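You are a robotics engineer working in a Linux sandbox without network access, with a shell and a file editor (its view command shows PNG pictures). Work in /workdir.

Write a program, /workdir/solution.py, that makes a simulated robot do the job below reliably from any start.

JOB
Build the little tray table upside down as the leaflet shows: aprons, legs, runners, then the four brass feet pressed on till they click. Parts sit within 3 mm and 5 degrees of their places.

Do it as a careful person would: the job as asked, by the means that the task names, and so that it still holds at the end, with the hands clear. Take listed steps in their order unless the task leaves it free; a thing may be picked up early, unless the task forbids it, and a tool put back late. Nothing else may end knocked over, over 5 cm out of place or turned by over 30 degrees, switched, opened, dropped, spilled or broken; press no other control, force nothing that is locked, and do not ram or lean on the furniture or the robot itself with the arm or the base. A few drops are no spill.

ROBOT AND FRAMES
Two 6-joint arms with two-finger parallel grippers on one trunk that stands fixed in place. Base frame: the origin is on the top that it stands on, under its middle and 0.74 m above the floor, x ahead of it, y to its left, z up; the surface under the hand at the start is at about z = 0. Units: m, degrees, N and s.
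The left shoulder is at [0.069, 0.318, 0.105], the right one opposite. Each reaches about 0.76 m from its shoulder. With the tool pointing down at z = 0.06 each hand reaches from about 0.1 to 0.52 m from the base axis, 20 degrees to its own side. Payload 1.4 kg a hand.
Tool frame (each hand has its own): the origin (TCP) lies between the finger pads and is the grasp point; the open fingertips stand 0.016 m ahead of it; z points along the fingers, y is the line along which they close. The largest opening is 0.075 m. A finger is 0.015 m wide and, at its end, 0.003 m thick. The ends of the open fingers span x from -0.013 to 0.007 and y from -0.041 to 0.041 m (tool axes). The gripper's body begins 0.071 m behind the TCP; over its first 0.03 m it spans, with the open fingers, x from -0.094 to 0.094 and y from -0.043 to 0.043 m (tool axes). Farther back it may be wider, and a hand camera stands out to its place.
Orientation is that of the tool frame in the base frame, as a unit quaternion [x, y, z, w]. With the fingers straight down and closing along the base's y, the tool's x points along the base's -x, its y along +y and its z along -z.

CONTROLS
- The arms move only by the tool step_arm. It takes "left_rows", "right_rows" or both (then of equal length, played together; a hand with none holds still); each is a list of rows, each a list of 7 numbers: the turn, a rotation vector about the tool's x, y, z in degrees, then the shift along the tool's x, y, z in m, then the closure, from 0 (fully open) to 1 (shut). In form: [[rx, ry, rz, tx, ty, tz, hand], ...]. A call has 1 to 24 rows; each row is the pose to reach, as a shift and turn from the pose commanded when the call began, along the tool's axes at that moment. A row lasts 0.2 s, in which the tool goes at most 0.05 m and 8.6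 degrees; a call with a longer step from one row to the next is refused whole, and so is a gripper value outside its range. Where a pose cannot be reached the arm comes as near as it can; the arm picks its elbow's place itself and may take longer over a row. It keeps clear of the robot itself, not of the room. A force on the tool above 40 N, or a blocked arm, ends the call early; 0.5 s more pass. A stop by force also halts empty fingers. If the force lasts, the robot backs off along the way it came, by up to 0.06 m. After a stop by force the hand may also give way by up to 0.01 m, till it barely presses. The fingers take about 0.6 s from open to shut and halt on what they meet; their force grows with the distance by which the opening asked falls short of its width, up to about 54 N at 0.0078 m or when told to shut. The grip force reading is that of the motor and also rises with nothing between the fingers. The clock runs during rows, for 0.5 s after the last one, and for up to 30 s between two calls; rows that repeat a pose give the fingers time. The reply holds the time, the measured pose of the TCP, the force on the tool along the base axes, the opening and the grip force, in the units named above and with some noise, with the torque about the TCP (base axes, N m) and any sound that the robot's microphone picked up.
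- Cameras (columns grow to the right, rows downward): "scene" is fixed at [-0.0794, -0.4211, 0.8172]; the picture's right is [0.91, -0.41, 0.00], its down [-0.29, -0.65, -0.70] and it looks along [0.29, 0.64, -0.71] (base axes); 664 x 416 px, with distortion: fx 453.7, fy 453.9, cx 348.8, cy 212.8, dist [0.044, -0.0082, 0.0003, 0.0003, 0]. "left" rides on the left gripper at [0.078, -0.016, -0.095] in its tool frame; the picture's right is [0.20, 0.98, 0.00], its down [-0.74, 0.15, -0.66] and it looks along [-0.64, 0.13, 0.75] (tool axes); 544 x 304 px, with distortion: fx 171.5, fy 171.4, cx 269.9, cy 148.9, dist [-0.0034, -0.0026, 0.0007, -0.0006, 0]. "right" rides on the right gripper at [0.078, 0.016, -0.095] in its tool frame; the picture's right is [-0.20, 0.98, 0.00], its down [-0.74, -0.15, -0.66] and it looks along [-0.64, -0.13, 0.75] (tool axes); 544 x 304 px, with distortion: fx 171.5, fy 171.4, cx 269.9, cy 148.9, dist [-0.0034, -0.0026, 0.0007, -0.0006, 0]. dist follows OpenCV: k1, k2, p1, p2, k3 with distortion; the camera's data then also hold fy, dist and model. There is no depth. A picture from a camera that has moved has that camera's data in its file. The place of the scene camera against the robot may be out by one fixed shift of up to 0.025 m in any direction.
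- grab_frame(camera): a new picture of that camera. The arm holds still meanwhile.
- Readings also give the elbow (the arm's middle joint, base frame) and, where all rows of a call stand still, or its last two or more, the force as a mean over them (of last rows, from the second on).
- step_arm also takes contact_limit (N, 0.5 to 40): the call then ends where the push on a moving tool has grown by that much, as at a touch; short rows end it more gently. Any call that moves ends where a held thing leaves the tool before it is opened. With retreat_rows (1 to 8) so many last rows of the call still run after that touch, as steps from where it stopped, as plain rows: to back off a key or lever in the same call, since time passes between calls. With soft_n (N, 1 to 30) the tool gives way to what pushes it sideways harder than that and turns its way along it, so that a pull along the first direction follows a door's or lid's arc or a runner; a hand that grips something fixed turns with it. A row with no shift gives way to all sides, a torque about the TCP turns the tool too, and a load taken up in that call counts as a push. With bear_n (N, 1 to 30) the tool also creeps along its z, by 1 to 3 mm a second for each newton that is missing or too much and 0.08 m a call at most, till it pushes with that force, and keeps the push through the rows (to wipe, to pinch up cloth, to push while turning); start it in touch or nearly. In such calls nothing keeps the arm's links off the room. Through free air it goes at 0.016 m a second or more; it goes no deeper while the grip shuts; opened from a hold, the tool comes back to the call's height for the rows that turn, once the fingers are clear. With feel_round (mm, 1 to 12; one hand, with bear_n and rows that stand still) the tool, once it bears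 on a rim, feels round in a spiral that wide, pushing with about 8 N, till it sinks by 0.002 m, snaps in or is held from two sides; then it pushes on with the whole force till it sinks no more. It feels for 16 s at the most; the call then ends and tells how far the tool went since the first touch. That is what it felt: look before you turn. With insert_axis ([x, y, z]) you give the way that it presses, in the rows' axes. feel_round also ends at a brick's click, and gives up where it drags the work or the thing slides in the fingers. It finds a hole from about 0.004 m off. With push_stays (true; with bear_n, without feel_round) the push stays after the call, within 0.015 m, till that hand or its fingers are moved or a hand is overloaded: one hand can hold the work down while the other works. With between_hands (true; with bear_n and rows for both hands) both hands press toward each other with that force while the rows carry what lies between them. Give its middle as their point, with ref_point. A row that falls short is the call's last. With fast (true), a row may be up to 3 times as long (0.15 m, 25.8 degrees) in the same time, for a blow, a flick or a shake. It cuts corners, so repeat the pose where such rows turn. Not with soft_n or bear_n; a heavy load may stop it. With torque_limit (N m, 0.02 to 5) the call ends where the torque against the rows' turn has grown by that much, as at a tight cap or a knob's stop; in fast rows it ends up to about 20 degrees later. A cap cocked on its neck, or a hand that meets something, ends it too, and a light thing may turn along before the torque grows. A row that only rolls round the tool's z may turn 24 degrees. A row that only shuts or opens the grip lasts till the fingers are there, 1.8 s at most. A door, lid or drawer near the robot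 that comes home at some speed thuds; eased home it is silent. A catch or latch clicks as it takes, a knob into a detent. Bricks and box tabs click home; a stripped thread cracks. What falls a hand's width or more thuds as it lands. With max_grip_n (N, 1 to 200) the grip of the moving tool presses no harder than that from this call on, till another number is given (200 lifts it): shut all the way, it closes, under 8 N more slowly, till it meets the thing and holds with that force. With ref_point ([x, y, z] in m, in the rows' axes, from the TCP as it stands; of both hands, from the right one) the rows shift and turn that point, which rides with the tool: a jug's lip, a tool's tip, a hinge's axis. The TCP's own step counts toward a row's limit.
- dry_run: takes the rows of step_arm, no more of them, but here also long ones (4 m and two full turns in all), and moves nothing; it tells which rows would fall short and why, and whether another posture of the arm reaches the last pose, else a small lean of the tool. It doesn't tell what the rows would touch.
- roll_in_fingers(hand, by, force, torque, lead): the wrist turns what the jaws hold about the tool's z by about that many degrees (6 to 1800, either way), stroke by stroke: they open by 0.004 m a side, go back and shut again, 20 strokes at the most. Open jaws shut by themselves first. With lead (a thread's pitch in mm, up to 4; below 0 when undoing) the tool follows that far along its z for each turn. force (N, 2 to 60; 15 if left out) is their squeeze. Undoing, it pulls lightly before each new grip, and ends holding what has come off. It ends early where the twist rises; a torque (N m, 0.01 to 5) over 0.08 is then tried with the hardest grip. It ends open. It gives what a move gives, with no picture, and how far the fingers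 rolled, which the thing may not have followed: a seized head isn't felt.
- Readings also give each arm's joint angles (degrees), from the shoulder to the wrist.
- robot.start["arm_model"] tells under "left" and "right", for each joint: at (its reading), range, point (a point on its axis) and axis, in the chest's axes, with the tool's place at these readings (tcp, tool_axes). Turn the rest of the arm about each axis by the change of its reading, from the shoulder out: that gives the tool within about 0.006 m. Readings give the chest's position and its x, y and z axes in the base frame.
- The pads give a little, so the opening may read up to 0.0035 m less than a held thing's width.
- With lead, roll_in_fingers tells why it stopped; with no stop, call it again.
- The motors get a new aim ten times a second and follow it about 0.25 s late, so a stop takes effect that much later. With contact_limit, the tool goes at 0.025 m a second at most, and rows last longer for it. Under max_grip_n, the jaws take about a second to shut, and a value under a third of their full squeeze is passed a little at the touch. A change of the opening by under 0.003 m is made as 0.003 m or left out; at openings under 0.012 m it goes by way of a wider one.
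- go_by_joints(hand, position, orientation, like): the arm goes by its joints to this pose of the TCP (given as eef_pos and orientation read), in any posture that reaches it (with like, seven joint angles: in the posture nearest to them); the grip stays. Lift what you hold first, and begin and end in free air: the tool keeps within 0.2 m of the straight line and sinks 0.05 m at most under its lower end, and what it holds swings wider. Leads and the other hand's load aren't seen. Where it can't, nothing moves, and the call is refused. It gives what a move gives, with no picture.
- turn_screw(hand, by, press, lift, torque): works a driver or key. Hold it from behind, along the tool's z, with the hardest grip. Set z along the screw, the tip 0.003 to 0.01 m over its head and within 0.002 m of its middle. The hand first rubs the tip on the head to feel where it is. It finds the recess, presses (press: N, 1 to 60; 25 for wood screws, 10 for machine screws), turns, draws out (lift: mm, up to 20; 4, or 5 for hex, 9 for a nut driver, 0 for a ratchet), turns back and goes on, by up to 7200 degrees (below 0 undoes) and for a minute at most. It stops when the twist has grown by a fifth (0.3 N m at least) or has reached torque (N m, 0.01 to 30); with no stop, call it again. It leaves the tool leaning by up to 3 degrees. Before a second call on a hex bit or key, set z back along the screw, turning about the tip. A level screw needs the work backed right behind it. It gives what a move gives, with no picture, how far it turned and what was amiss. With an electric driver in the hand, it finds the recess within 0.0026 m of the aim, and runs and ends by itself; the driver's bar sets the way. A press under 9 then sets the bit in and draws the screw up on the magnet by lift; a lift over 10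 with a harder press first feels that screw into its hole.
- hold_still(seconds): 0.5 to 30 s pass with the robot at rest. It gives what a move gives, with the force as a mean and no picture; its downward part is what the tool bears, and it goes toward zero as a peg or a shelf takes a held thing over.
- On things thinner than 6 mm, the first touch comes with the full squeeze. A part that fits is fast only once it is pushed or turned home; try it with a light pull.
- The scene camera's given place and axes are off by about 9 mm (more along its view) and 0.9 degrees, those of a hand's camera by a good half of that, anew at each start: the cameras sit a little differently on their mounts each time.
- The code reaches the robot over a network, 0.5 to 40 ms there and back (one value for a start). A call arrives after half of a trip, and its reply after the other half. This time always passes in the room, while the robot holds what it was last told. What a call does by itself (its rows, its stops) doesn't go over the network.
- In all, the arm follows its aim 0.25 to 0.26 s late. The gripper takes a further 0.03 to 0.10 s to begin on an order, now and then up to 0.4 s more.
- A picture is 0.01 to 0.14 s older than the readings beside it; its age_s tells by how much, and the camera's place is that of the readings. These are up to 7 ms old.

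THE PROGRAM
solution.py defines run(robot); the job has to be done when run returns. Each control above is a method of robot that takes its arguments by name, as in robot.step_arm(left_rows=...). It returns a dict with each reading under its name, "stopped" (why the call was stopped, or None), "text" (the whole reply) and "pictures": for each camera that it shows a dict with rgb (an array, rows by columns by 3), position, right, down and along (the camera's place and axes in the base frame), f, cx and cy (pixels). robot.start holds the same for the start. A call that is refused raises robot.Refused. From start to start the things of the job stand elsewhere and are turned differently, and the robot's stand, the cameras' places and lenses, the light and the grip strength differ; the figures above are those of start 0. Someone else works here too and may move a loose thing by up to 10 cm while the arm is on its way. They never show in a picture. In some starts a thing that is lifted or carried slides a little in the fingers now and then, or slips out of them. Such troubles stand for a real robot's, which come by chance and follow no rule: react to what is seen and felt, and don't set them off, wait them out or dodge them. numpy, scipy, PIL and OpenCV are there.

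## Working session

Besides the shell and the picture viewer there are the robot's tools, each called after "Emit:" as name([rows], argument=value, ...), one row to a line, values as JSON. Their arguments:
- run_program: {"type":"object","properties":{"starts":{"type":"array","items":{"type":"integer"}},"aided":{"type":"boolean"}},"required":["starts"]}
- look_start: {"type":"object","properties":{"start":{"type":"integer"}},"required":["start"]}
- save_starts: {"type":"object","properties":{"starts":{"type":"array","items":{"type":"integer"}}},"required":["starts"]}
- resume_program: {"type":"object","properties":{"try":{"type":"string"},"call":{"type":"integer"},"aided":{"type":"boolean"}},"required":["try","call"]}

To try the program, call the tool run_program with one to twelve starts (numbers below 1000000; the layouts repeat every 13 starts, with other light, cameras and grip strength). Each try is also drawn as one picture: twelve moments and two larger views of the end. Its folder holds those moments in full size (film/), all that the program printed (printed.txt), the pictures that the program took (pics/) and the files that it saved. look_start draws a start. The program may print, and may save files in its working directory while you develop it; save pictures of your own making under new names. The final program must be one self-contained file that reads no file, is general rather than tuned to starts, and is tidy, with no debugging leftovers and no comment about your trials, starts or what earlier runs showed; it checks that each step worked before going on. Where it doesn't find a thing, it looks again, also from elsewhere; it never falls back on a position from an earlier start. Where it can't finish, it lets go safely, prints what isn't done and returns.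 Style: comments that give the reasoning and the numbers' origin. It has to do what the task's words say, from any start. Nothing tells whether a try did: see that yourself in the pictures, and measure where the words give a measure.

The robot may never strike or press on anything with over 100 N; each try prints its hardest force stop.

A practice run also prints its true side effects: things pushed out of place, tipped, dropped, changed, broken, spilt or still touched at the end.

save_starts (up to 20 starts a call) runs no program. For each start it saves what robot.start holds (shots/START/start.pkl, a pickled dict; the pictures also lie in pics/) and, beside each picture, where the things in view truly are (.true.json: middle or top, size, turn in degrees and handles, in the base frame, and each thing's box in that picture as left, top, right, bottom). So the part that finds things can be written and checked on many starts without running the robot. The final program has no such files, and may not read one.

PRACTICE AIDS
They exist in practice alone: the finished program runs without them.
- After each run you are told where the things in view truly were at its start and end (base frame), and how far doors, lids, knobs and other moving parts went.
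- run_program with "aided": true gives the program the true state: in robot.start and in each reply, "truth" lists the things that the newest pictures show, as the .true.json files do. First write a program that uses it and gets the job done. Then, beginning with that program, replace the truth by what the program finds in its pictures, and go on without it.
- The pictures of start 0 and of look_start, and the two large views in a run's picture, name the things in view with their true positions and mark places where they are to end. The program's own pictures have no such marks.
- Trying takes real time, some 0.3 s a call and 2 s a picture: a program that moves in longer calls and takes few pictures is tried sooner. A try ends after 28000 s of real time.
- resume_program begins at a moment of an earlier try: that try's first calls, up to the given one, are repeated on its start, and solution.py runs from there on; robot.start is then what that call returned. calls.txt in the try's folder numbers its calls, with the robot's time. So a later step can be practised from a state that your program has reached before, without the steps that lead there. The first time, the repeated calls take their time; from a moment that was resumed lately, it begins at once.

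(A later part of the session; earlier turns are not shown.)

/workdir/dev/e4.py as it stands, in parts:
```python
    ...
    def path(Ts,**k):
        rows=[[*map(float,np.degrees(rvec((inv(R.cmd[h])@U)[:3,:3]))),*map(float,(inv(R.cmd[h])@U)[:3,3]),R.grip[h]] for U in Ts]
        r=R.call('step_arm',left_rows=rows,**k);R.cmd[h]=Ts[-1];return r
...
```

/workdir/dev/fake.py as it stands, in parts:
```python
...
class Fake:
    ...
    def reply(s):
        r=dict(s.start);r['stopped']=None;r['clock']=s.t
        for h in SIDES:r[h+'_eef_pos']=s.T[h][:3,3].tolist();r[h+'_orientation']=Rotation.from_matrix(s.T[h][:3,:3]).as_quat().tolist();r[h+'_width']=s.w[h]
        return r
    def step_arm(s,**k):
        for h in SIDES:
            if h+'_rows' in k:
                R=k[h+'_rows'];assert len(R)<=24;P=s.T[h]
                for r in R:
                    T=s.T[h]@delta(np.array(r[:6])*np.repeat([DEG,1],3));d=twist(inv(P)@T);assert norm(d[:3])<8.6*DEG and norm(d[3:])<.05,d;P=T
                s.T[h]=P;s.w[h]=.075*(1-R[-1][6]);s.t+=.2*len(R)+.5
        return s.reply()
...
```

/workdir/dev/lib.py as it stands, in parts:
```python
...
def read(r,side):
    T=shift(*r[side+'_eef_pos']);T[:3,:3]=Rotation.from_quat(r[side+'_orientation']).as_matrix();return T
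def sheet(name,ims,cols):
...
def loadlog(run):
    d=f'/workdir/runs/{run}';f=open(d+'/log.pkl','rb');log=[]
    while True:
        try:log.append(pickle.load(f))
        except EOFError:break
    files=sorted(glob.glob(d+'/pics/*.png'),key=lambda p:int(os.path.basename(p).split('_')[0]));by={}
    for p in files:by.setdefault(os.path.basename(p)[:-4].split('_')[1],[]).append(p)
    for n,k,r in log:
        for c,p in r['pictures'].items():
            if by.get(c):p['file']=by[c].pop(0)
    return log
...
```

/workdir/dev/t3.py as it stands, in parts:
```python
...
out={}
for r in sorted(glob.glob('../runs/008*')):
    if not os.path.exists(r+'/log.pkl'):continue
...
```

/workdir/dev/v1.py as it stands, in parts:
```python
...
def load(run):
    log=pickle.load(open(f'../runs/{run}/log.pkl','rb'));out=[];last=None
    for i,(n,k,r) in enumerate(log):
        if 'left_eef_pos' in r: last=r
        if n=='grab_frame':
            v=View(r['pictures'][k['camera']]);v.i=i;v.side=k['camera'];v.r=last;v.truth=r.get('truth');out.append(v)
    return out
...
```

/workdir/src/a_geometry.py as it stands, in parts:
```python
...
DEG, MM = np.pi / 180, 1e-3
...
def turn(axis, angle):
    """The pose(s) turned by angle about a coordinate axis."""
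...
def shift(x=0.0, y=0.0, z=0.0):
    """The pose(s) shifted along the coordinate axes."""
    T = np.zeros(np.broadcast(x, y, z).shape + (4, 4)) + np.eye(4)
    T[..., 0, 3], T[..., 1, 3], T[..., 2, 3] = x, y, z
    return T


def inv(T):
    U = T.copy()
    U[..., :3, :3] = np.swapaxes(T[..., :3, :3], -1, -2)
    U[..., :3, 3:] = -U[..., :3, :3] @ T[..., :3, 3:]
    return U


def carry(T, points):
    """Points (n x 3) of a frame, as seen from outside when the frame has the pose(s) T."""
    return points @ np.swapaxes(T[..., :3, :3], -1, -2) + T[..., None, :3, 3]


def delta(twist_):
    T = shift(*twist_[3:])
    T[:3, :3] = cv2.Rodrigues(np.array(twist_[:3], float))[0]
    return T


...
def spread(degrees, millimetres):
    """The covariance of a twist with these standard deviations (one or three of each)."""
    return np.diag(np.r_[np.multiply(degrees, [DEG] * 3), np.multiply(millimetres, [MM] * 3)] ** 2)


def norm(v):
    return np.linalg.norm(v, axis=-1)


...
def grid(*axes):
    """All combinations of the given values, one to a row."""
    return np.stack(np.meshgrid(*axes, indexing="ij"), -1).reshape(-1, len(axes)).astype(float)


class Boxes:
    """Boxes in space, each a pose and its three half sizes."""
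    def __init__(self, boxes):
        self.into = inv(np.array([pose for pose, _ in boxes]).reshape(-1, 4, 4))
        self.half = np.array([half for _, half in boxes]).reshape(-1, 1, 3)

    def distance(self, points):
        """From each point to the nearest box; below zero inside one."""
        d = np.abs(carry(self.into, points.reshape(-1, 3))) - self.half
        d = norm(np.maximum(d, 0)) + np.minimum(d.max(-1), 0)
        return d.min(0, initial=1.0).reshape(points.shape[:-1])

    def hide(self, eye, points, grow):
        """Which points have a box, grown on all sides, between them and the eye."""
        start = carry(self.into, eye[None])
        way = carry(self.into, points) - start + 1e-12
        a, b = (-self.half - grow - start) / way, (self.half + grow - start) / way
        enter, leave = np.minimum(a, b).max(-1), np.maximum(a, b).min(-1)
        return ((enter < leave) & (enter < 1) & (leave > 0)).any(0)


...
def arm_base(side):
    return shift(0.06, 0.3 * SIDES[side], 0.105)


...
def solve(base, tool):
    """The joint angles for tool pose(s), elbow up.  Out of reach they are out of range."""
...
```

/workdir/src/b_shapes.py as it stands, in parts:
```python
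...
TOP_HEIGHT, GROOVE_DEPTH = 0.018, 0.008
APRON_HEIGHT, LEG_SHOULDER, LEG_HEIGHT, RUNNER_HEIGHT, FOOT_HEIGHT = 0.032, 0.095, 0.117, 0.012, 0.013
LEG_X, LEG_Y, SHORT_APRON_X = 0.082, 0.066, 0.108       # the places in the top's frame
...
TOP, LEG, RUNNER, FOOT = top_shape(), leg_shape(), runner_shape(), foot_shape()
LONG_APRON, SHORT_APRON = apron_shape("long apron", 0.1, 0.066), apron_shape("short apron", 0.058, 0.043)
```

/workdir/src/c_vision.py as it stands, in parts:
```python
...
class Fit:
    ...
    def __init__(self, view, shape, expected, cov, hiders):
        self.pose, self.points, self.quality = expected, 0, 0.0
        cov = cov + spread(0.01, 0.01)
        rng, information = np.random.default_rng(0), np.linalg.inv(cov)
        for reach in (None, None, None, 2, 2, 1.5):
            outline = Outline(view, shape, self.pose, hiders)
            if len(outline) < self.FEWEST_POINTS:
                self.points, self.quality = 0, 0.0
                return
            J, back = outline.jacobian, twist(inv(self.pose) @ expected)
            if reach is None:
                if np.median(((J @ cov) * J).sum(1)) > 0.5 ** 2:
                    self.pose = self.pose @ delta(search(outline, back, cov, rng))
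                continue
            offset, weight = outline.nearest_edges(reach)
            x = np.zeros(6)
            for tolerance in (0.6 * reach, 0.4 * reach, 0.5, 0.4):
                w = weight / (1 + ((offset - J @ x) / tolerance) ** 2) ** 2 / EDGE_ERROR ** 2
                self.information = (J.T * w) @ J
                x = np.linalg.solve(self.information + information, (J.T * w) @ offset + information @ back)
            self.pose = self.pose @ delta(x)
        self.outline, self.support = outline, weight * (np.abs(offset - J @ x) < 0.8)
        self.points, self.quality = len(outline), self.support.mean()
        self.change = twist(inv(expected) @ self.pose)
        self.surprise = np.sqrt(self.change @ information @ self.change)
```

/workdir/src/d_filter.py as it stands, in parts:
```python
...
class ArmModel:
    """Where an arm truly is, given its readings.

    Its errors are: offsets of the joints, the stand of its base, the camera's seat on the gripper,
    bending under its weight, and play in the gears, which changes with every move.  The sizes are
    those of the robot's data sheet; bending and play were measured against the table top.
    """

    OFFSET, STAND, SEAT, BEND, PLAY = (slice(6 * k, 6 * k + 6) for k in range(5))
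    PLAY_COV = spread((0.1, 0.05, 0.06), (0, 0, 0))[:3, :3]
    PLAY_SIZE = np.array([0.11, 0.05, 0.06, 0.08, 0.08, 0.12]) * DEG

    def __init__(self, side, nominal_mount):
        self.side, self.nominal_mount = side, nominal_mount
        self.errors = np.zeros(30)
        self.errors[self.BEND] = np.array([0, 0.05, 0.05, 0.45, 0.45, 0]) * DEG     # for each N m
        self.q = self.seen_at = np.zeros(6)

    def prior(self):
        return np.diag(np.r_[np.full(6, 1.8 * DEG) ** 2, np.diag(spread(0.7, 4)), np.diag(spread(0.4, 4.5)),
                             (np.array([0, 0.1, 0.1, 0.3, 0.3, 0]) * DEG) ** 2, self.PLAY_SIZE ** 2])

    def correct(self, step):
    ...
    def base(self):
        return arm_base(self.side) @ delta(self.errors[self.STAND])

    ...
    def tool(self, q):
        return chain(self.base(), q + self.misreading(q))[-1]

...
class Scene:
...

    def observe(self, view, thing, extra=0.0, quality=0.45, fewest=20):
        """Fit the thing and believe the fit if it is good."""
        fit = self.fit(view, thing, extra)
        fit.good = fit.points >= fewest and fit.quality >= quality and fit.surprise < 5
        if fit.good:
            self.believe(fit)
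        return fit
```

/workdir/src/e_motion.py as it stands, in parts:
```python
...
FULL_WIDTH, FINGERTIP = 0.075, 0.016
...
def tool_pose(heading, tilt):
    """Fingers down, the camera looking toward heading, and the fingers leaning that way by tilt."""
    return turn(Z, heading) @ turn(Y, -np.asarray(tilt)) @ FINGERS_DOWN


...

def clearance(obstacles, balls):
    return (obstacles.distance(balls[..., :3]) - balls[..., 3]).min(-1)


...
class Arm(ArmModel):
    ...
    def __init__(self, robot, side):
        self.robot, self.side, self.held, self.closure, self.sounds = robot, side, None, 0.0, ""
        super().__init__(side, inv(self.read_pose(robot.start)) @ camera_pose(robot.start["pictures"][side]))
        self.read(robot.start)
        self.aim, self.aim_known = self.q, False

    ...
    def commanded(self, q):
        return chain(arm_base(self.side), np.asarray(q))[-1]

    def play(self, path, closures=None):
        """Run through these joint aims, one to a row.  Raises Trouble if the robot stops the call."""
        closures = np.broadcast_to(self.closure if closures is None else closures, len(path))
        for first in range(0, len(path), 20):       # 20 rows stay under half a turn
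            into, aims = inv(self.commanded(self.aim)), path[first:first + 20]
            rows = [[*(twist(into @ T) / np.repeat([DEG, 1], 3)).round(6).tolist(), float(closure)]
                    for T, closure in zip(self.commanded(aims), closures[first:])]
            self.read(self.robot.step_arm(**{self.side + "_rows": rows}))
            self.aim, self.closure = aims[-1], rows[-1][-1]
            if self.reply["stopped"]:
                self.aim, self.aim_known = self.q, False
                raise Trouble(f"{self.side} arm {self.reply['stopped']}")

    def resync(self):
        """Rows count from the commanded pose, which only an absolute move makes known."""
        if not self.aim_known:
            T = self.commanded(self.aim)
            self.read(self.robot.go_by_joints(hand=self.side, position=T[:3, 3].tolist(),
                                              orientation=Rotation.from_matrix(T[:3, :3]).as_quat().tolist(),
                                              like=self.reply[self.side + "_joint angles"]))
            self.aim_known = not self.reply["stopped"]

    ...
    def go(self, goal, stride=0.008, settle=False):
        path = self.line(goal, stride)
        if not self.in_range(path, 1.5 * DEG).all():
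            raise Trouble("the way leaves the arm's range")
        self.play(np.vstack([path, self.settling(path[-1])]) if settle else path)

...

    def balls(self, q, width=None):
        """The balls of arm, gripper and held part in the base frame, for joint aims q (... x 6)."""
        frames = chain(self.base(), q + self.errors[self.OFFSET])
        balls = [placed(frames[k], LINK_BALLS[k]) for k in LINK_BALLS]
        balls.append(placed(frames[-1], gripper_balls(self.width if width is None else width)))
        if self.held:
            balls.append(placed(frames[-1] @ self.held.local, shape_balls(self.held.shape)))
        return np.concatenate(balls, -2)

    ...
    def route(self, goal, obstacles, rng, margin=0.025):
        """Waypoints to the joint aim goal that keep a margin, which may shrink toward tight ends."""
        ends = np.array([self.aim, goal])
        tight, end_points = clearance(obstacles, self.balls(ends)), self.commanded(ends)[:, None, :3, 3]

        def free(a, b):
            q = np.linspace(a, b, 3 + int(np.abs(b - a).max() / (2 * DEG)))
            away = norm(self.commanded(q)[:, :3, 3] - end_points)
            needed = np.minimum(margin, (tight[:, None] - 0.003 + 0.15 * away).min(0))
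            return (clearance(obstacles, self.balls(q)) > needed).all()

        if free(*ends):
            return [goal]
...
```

View /workdir/pics/a.png

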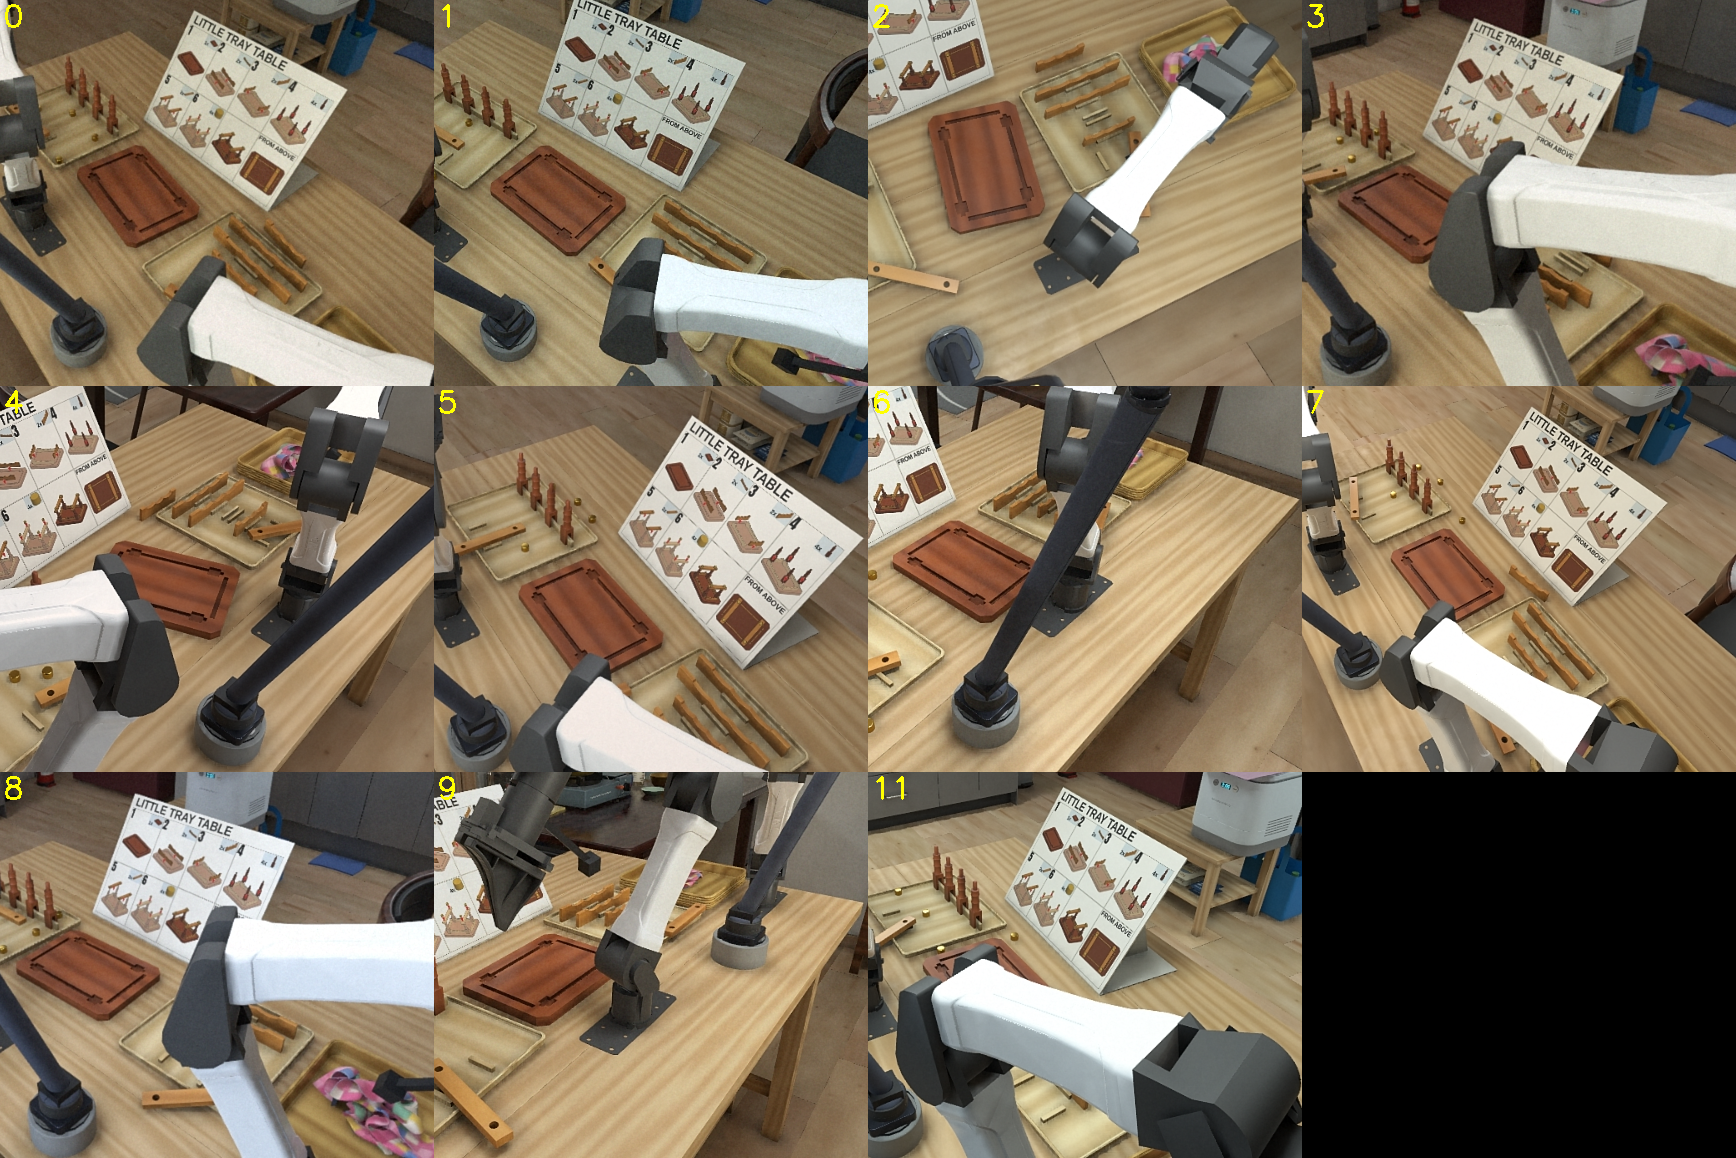

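```bash
cd /workdir && python3 - <<'E'
import pickle
s=pickle.load(open('shots/0/start.pkl','rb'))
print(s.keys());print([ (j['at'],j['range']) for j in s['arm_model']['left']['joints']] if 'joints' in s['arm_model']['left'] else s['arm_model']['left'])
print([ (j['at'],j['range']) for j in s['arm_model']['right']['joints']] if 'joints' in s['arm_model']['right'] else '')
E
cd dev && python3 - <<'E'
from lib import *
log=loadlog('008_start13')
for n,k,r in log[1:4]:print(n,{a:b for a,b in r.items() if a not in('pictures','truth','text')});print(r['text'][:1500])
# pitch needed with the tool straight down
for z in (.10,.12,.14,.15,.16,.18):
    print(z,[round(solve(arm_base('left'),shift(.06+r,.3,z)@tool_pose(0,0))[3]/DEG) for r in (.12,.15,.2,.25,.3,.35,.4)],[round(solve(arm_base('left'),shift(.06+r,.3,z)@tool_pose(75*DEG,0))[3]/DEG) for r in (.12,.15,.2,.25,.3,.35,.4)])
# aim against reading in the survey
D=[]
for run in sorted(glob.glob('../runs/008*')):
    if not os.path.exists(run+'/log.pkl'):continue
    log=loadlog(os.path.basename(run));C={}
    for n,k,r in log:
        if n=='go_by_joints':
            T=shift(*k['position']);T[:3,:3]=Rotation.from_quat(k['orientation']).as_matrix();C[k['hand']]=T
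        if n=='step_arm':
            for s in C:
                if s+'_rows' in k:
                    C[s]=C[s]@delta(np.array(k[s+'_rows'][-1][:6])*np.repeat([DEG,1],3));D.append((solve(arm_base(s),read(r,s))-solve(arm_base(s),C[s]))/DEG)
D=np.array(D);print(D.mean(0),D.std(0),np.abs(D).max(0))
E
```

```text
dict_keys(['stopped', 'text', 'clock', 'left_eef_pos', 'left_orientation', 'left_ft_force', 'left_ft_torque', 'left_width', 'left_finger_force', 'left_joint angles', 'left_elbow', 'right_eef_pos', 'right_orientation', 'right_ft_force', 'right_ft_torque', 'right_width', 'right_finger_force', 'right_joint angles', 'right_elbow', 'chest position', 'chest axes', 'pictures', 'arm_model'])
{'at': [-62.01, 20.87, 0.0, 82.96, 75.55, 89.9, -61.91], 'range': [[-148.0, 173.0], [-88.0, 118.0], [0.0, 0.0], [2.0, 175.0], [-88.0, 88.0], [2.0, 178.0], [-118.0, 118.0]], 'point': [[0.06, 0.3, -0.0409], [0.0694, 0.3176, 0.0], [0.0694, 0.3176, 0.0], [0.1136, 0.4007, 0.2467], [0.2319, 0.6234, 0.2464], [0.2508, 0.659, 0.1728], [0.2325, 0.6244, 0.1371]], 'axis': [[0.0, 0.0, -1.0], [-0.883, 0.4694, 0.0], [0.0, 0.0, 0.0], [-0.883, 0.4694, 0.0], [-0.883, 0.4694, 0.0], [0.4693, 0.883, 0.0108], [-0.0067, -0.0087, 0.9999]], 'slides': [False, False, False, False, False, False, False], 'tcp': [0.1894, 0.6255, 0.0058], 'tool_axes': [[-1.0, -0.0017, -0.0067], [-0.0018, 1.0, 0.0087], [0.0067, 0.0087, -0.9999]]}

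step_arm {'stopped': None, 'clock': 2.5, 'left_eef_pos': [0.1651, 0.4974, 0.2295], 'left_orientation': [-0.491, 0.818, 0.155, 0.256], 'left_ft_force': [-0.1, 1.1, 1.4], 'left_ft_torque': [-0.04, 0.02, -0.05], 'left_width': 0.075, 'left_finger_force': 0.0, 'left_joint angles': [-62.0, -27.7, 0.0, 104.7, 68.1, 90.0, -0.1], 'left_elbow': [0.012, 0.2089, 0.3391], 'right_eef_pos': [0.3975, -0.296, 0.1182], 'right_orientation': [-0.002, 1.0, 0.003, -0.018], 'right_ft_force': [0.6, -0.6, -0.2], 'right_ft_torque': [0.0, 0.01, 0.0], 'right_width': 0.075, 'right_finger_force': 0.1, 'right_joint angles': [0.5, 26.6, 0.0, 73.6, 81.8, 89.7, 0.3], 'right_elbow': [0.198, -0.2991, 0.3409], "left joints allow a turn about the tool's z of": [130.0, -130.0], 'chest position': [-0.0001, -0.0, 0.1051], 'chest axes': [[1.0, 0.0, 0.0], [0.0, 1.0, 0.0], [0.0, 0.0, 1.0]]}
clock: 2.5
left_eef_pos: [0.1651, 0.4974, 0.2295]
left_orientation: [-0.491, 0.818, 0.155, 0.256]
left_ft_force: [-0.1, 1.1, 1.4]
left_ft_torque: [-0.04, 0.02, -0.05]
left_width: 0.075
left_finger_force: 0.0
left_joint angles: [-62.0, -27.7, 0.0, 104.7, 68.1, 90.0, -0.1]
left_elbow: [0.012, 0.2089, 0.3391]
right_eef_pos: [0.3975, -0.296, 0.1182]
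right_orientation: [-0.002, 1.0, 0.003, -0.018]
right_ft_force: [0.6, -0.6, -0.2]
right_ft_torque: [0.0, 0.01, 0.0]
right_width: 0.075
right_finger_force: 0.1
right_joint angles: [0.5, 26.6, 0.0, 73.6, 81.8, 89.7, 0.3]
right_elbow: [0.198, -0.2991, 0.3409]
left joints allow a turn about the tool's z of: [130.0, -130.0]
chest position: [-0.0001, -0.0, 0.1051]
chest axes: [[1.0, 0.0, 0.0], [0.0, 1.0, 0.0], [0.0, 0.0, 1.0]]
go_by_joints {'stopped': None, 'clock': 3.3, 'left_eef_pos': [0.165, 0.4974, 0.2295], 'left_orientation': [-0.491, 0.818, 0.154, 0.256], 'left_ft_force': [-0.2, 1.2, 1.2], 'left_ft_torque': [-0.01, 0.01, -0.01], 'left_width': 0.075, 'left_finger_force': 0.1, 'left_joint angles': [-62.1, -27.7, 0.0, 104.7, 68.2, 90.0, -0.1], 'left_elbow': [0.012, 0.2089, 0.3391], 'right_eef_pos': [0.3975, -0.296, 0.1182], 'right_orientation': [-0.002, 1.0, 0.003, -0.018], 'right_ft_force': [0.3, 1.2, -0.6], 'right_ft_torque': [0.0, 0.02, 0.01], 'right_width': 0.075, 'right_finger_force': 0.0, 'right_joint angles': [0.5, 26.6, 0.0, 73.6, 81.8, 89.7, 0.3], 'right_elbow': [0.198, -0.2991, 0.3409], 'chest position': [-0.0001, -0.0, 0.1051], 'chest axes': [[1.0, 0.0, 0.0], [0.0, 1.0, 0.0], [0.0, 0.0, 1.0]]}
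clock: 3.3
left_eef_pos: [0.165, 0.4974, 0.2295]
left_orientation: [-0.491, 0.818, 0.154, 0.256]
left_ft_force: [-0.2, 1.2, 1.2]
left_ft_torque: [-0.01, 0.01, -0.01]
left_width: 0.075
left_finger_force: 0.1
left_joint angles: [-62.1, -27.7, 0.0, 104.7, 68.2, 90.0, -0.1]
left_elbow: [0.012, 0.2089, 0.3391]
right_eef_pos: [0.3975, -0.296, 0.1182]
right_orientation: [-0.002, 1.0, 0.003, -0.018]
right_ft_force: [0.3, 1.2, -0.6]
right_ft_torque: [0.0, 0.02, 0.01]
right_width: 0.075
right_finger_force: 0.0
right_joint angles: [0.5, 26.6, 0.0, 73.6, 81.8, 89.7, 0.3]
right_elbow: [0.198, -0.2991, 0.3409]
chest position: [-0.0001, -0.0, 0.1051]
chest axes: [[1.0, 0.0, 0.0], [0.0, 1.0, 0.0], [0.0, 0.0, 1.0]]
step_arm {'stopped': None, 'clock': 4.2, 'left_eef_pos': [0.1367, 0.5098, 0.2298], 'left_orientation': [-0.547, 0.782, 0.171, 0.245], 'left_ft_force': [2.0, -0.2, 0.0], 'left_ft_torque': [-0.01, -0.04, 0.07], 'left_width': 0.075, 'left_finger_force': 0.0, 'left_joint angles': [-70.0, -27.8, 0.0, 104.8, 68.1, 89.9, -0.1], 'left_elbow': [0.025, 0.2031, 0.3389], 'right_eef_pos': [0.3975, -0.296, 0.1182], 'right_orientation': [-0.002, 1.0, 0.003, -0.018], 'right_ft_force': [-0.3, 0.3, -0.5], 'right_ft_torque': [-0.04, 0.0, -0.02], 'right_width': 0.075, 'right_finger_force': 0.0, 'right_joint angles': [0.5, 26.6, 0.0, 73.6, 81.8, 89.7, 0.3], 'right_elbow': [0.198, -0.2991, 0.3409], "left joints allow a turn about the tool's z of": [130.0, -130.0], 'chest position': [-0.0001, -0.0, 0.1051], 'chest axes': [[1.0, 0.0, 0.0], [0.0, 1.0, 0.0], [0.0, 0.0, 1.0]]}
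clock: 4.2
left_eef_pos: [0.1367, 0.5098, 0.2298]
left_orientation: [-0.547, 0.782, 0.171, 0.245]
left_ft_force: [2.0, -0.2, 0.0]
left_ft_torque: [-0.01, -0.04, 0.07]
left_width: 0.075
left_finger_force: 0.0
left_joint angles: [-70.0, -27.8, 0.0, 104.8, 68.1, 89.9, -0.1]
left_elbow: [0.025, 0.2031, 0.3389]
right_eef_pos: [0.3975, -0.296, 0.1182]
right_orientation: [-0.002, 1.0, 0.003, -0.018]
right_ft_force: [-0.3, 0.3, -0.5]
right_ft_torque: [-0.04, 0.0, -0.02]
right_width: 0.075
right_finger_force: 0.0
right_joint angles: [0.5, 26.6, 0.0, 73.6, 81.8, 89.7, 0.3]
right_elbow: [0.198, -0.2991, 0.3409]
left joints allow a turn about the tool's z of: [130.0, -130.0]
chest position: [-0.0001, -0.0, 0.1051]
chest axes: [[1.0, 0.0, 0.0], [0.0, 1.0, 0.0], [0.0, 0.0, 1.0]]
0.1 [75, 72, 70, 70, 72, 76, 85] [78, 75, 71, 70, 71, 73, 79]
0.12 [79, 77, 75, 74, 77, 81, 90] [82, 79, 76, 74, 75, 78, 84]
0.14 [84, 81, 79, 79, 81, 86, 97] [87, 84, 80, 79, 80, 83, 89]
0.15 [86, 84, 81, 81, 83, 89, 102] [89, 86, 82, 81, 82, 85, 92]
0.16 [88, 86, 84, 84, 86, 91, 111] [91, 88, 85, 83, 84, 88, 95]
0.18 [92, 90, 88, 88, 91, 97, 113] [95, 92, 89, 88, 89, 93, 102]
[ 0.0026  0.0287 -0.0102  0.0335 -0.0006 -0.0015] [0.2834 0.2122 0.2599 0.2117 0.262  0.3146] [0.988  0.6186 1.0271 0.6986 0.7326 0.9867]
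```

```bash
cd /workdir && python3 - <<'E'
import re
def sub(f,a,b):
    s=open(f).read();assert s.count(a)==1,(f,a,s.count(a));open(f,'w').write(s.replace(a,b))
f='src/d_filter.py'
sub(f,'''    bending under its weight, and play in the gears, which changes with every move.  The sizes are
    those of the robot's data sheet; bending and play were measured against the table top.
''','''    bending under its weight, and play in the gears, which changes with every move.  Their likely
    sizes were measured on this kind of arm, with its camera against things of known place.
''')
sub(f,'''    PLAY_COV = spread((0.1, 0.05, 0.06), (0, 0, 0))[:3, :3]
    PLAY_SIZE = np.array([0.11, 0.05, 0.06, 0.08, 0.08, 0.12]) * DEG
''','''    PLAY_SIZE = np.array([0.11, 0.03, 0.03, 0.04, 0.05, 0.09]) * DEG
''')
sub(f,'''        self.errors[self.BEND] = np.array([0, 0.05, 0.05, 0.45, 0.45, 0]) * DEG     # for each N m
''','''        self.errors[self.STAND][Y] = -0.85 * DEG
        self.errors[self.BEND] = np.array([0, 0.03, 0.05, 0.65, 0.9, 0]) * DEG      # for each N m
''')
sub(f,'''        return np.diag(np.r_[np.full(6, 1.8 * DEG) ** 2, np.diag(spread(0.7, 4)), np.diag(spread(0.4, 4.5)),
                             (np.array([0, 0.1, 0.1, 0.3, 0.3, 0]) * DEG) ** 2, self.PLAY_SIZE ** 2])
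''','''        return np.diag(np.r_[(np.array([0.6, 0.6, 0.6, 2.5, 1.7, 2.2]) * DEG) ** 2,
                             np.diag(spread(0.35, (11, 3.5, 2.5))), np.diag(spread(0.4, 4.5)),
                             (np.array([0, 0.05, 0.05, 0.3, 0.4, 0]) * DEG) ** 2, self.PLAY_SIZE ** 2])
''')
sub(f,'''    def observe(self, view, thing, extra=0.0, quality=0.45, fewest=20):
        """Fit the thing and believe the fit if it is good."""
        fit = self.fit(view, thing, extra)
        fit.good = fit.points >= fewest and fit.quality >= quality and fit.surprise < 5
''','''    def observe(self, view, thing, *moves, quality=0.4):
        """Fit the thing and believe the fit if it is good.  A move is assumed only if it fits clearly better."""
        fit = self.fit(view, thing)
        for move in moves:
            if fit.quality < 0.85 or fit.surprise > 3:
                fit = max(fit, self.fit(view, thing, move), key=lambda f: f.merit - 0.06 * (f.extra is move))
        fit.good = fit.quality >= quality and fit.surprise < 6
''')
f='src/c_vision.py'
sub(f,'''        self.pose, self.points, self.quality = expected, 0, 0.0
''','''        self.pose, self.points, self.quality, self.surprise, self.merit = expected, 0, 0.0, 0.0, 0.0
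''')
sub(f,'''                self.points, self.quality = 0, 0.0
                return''','''                return''')
sub(f,'''        self.surprise = np.sqrt(self.change @ information @ self.change)
''','''        self.surprise = np.sqrt(self.change @ information @ self.change)
        self.merit = self.quality - 0.005 * self.surprise ** 2
''')
f='src/a_geometry.py'
sub(f,'''        """From each point to the nearest box; below zero inside one."""
        d = np.abs(carry(self.into, points.reshape(-1, 3))) - self.half
        d = norm(np.maximum(d, 0)) + np.minimum(d.max(-1), 0)
        return d.min(0, initial=1.0).reshape(points.shape[:-1])
''','''        """From each box (first axis) to each point; below zero inside it."""
        d = np.abs(carry(self.into, points.reshape(-1, 3))) - self.half
        x, y, z = np.moveaxis(d, -1, 0)
        outside = np.sqrt(np.maximum(x, 0) ** 2 + np.maximum(y, 0) ** 2 + np.maximum(z, 0) ** 2)
        return (outside + np.minimum(np.maximum(np.maximum(x, y), z), 0)).reshape(-1, *points.shape[:-1])
''')
f='src/e_motion.py'
sub(f,'''def clearance(obstacles, balls):
''','''def clearance(obstacles, balls):
    """From each obstacle (first axis) to the nearest ball of each set."""
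''')
sub(f,'''        tight, end_points = clearance(obstacles, self.balls(ends)), self.commanded(ends)[:, None, :3, 3]
''','''        tight, end_points = clearance(obstacles, self.balls(ends))[..., None], self.commanded(ends)[:, None, :3, 3]
''')
sub(f,'''            needed = np.minimum(margin, (tight[:, None] - 0.003 + 0.15 * away).min(0))
''','''            needed = np.minimum(margin, (tight - 0.002 + 0.15 * away).min(1))
''')
sub(f,'''    def balls(self, q, width=None):''','''    def leaning(self, tool):
        """This pose of the tool, its fingers leaning outward as far as the wrist needs to reach it."""
        out = tool[:3, 3] - self.base()[:3, 3]
        spot = shift(*tool[:3, 3]) @ turn(Z, np.arctan2(out[Y], out[X]))
        leans = spot @ turn(Y, -np.arange(0, 50) * DEG) @ inv(spot) @ tool
        room = self.room(leans)
        return leans[np.minimum(room, 0).argmax()]

    def balls(self, q, width=None):''')
sub(f,'''            self.read(self.robot.step_arm(**{self.side + "_rows": rows}))
''','''            self.read(self.robot.step_arm(**{self.side + "_rows": rows}))
            self.clicked |= "click" in self.reply["text"]
''')
sub(f,'''self.held, self.closure, self.sounds = robot, side, None, 0.0, ""''','''self.held, self.closure, self.clicked = robot, side, None, 0.0, False''')
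E
cat > src/g_plan.py <<'E'
# ------------------------------------------------------------------------------------ planning

TILTS = np.arange(-25, 31, 5) * DEG     # forward, the camera sinks; backward, the fingers' backs do
TIP_HALF = 0.006                        # half the width of a fingertip


class Kind:
    """How the parts of one shape are held and where they go.

    places are poses in the top's frame; entry is how far above its place a part first meets the
    work.  grasps holds tool poses in the part's frame, a row for each turn that leaves the part
    looking the same.  The best grasp is the first of offsets, which leaves the near end in sight.
    """

    def __init__(self, shape, places, entry, thickness, tip_height, offsets=(0,), headings=(0,), turns=2):
        self.shape, self.places, self.entry, self.thickness = shape, places, entry, thickness
        self.turns = turn(Z, np.arange(turns) * 2 * np.pi / turns)
        offset, heading, tilt = grid(offsets, np.multiply(headings, DEG), TILTS).T
        if shape is LEG:        # the pads' middle goes between the two beads of the shaft
            grasps = shift(z=tip_height + FINGERTIP) @ tool_pose(heading, tilt)
        else:                   # the lower corner of the fingertips stays at tip_height
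            grasps = (shift(-offset, 0, tip_height + TIP_HALF * np.abs(np.sin(tilt)))
                      @ tool_pose(heading, tilt) @ shift(z=-FINGERTIP))
        self.grasps = self.turns[:, None] @ grasps
        self.dislike = (((tilt + 5 * DEG) / (30 * DEG)) ** 2 + np.abs(offset - offsets[0]) / 0.02
                        + 0.7 * np.sin(heading) ** 2)
        # Neighbouring aprons stand 14 mm apart, so the fingers go down only 4 mm from a part.
        self.opening = thickness + (0.008 if thickness < 0.01 else 0.012)


def kinds():
    """The leaflet's steps in their order."""
    floor, across = TOP_HEIGHT - GROOVE_DEPTH, turn(Z, np.pi / 2)
    sides, (x, y) = np.array([1, -1]), grid((LEG_X, -LEG_X), (LEG_Y, -LEG_Y)).T
    runner_level = floor + LEG_SHOULDER
    peg = LEG_HEIGHT - LEG_SHOULDER
    return [
        Kind(LONG_APRON, shift(0, sides * LEG_Y, floor), GROOVE_DEPTH, 0.008, 0.0115, (0.042, 0.06, 0.02)),
        Kind(SHORT_APRON, shift(sides * SHORT_APRON_X, 0, floor) @ across, GROOVE_DEPTH, 0.008, 0.0115, (0, 0.02)),
        Kind(LEG, shift(x, y, floor), APRON_HEIGHT, 0.0196, 0.0575, headings=range(0, 180, 15)),
        Kind(RUNNER, shift(sides * LEG_X, 0, runner_level) @ across, peg, 0.024, 0.002, (0.016, 0.035, -0.01)),
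        Kind(FOOT, shift(x, y, runner_level + RUNNER_HEIGHT), peg - RUNNER_HEIGHT, 0.018, 0.0025, turns=24)]


def strain(arm, tools, lift, width, obstacles):
    """The cost of working at these tool poses and lift above them: endless if out of reach or blocked."""
    both = np.stack([tools, shift(z=lift) @ tools])
    room, cost = arm.room(both).min(0), np.full(tools.shape[:-2], np.inf)
    reached = room > 0
    if reached.any():
        balls = arm.balls(solve(arm.base(), both[:, reached]) - arm.errors[arm.OFFSET], width, load=False)
        balls[..., 3] *= np.where(balls[..., 3] > 0.02, 1.2, 1)      # the bulk is less well known than the tips
        gap = clearance(obstacles.near(balls, 0.03), balls).min((0, 1), initial=0.03)
        cost[reached] = np.where(gap > 0, 3 * np.exp(-gap / 0.003) + 3 * np.exp(-room[reached] / (3 * DEG)), np.inf)
    return cost


E
python3 - <<'E'
def sub(f,a,b):
    s=open(f).read();assert s.count(a)==1,(f,a,s.count(a));open(f,'w').write(s.replace(a,b))
import os;os.chdir('/workdir')
sub('src/a_geometry.py','''        self.into = inv(np.array([pose for pose, _ in boxes]).reshape(-1, 4, 4))
''','''        self.boxes = boxes
        self.into = inv(np.array([pose for pose, _ in boxes]).reshape(-1, 4, 4))
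''')
sub('src/a_geometry.py','''    def hide(self, eye, points, grow):''','''    def near(self, balls, reach):
        """Those of the boxes that may come within reach of these balls (centre and radius)."""
        points = balls.reshape(-1, 4)[:, :3]
        cells = np.unique(np.rint(points / 0.04).astype(np.int16).copy().view("i2,i2,i2")).view(np.int16)
        close = self.distance(cells.reshape(-1, 3) * 0.04).min(1) < reach + 0.035 + balls[..., 3].max()
        return Boxes([box for box, keep in zip(self.boxes, close) if keep])

    def hide(self, eye, points, grow):''')
sub('src/a_geometry.py','.reshape(-1, *points.shape[:-1])','.reshape(len(d), *points.shape[:-1])')
sub('src/e_motion.py','def balls(self, q, width=None):','def balls(self, q, width=None, load=True):')
sub('src/e_motion.py','        if self.held:\n','        if self.held and load:\n')
E
```

```text
(no output)
```

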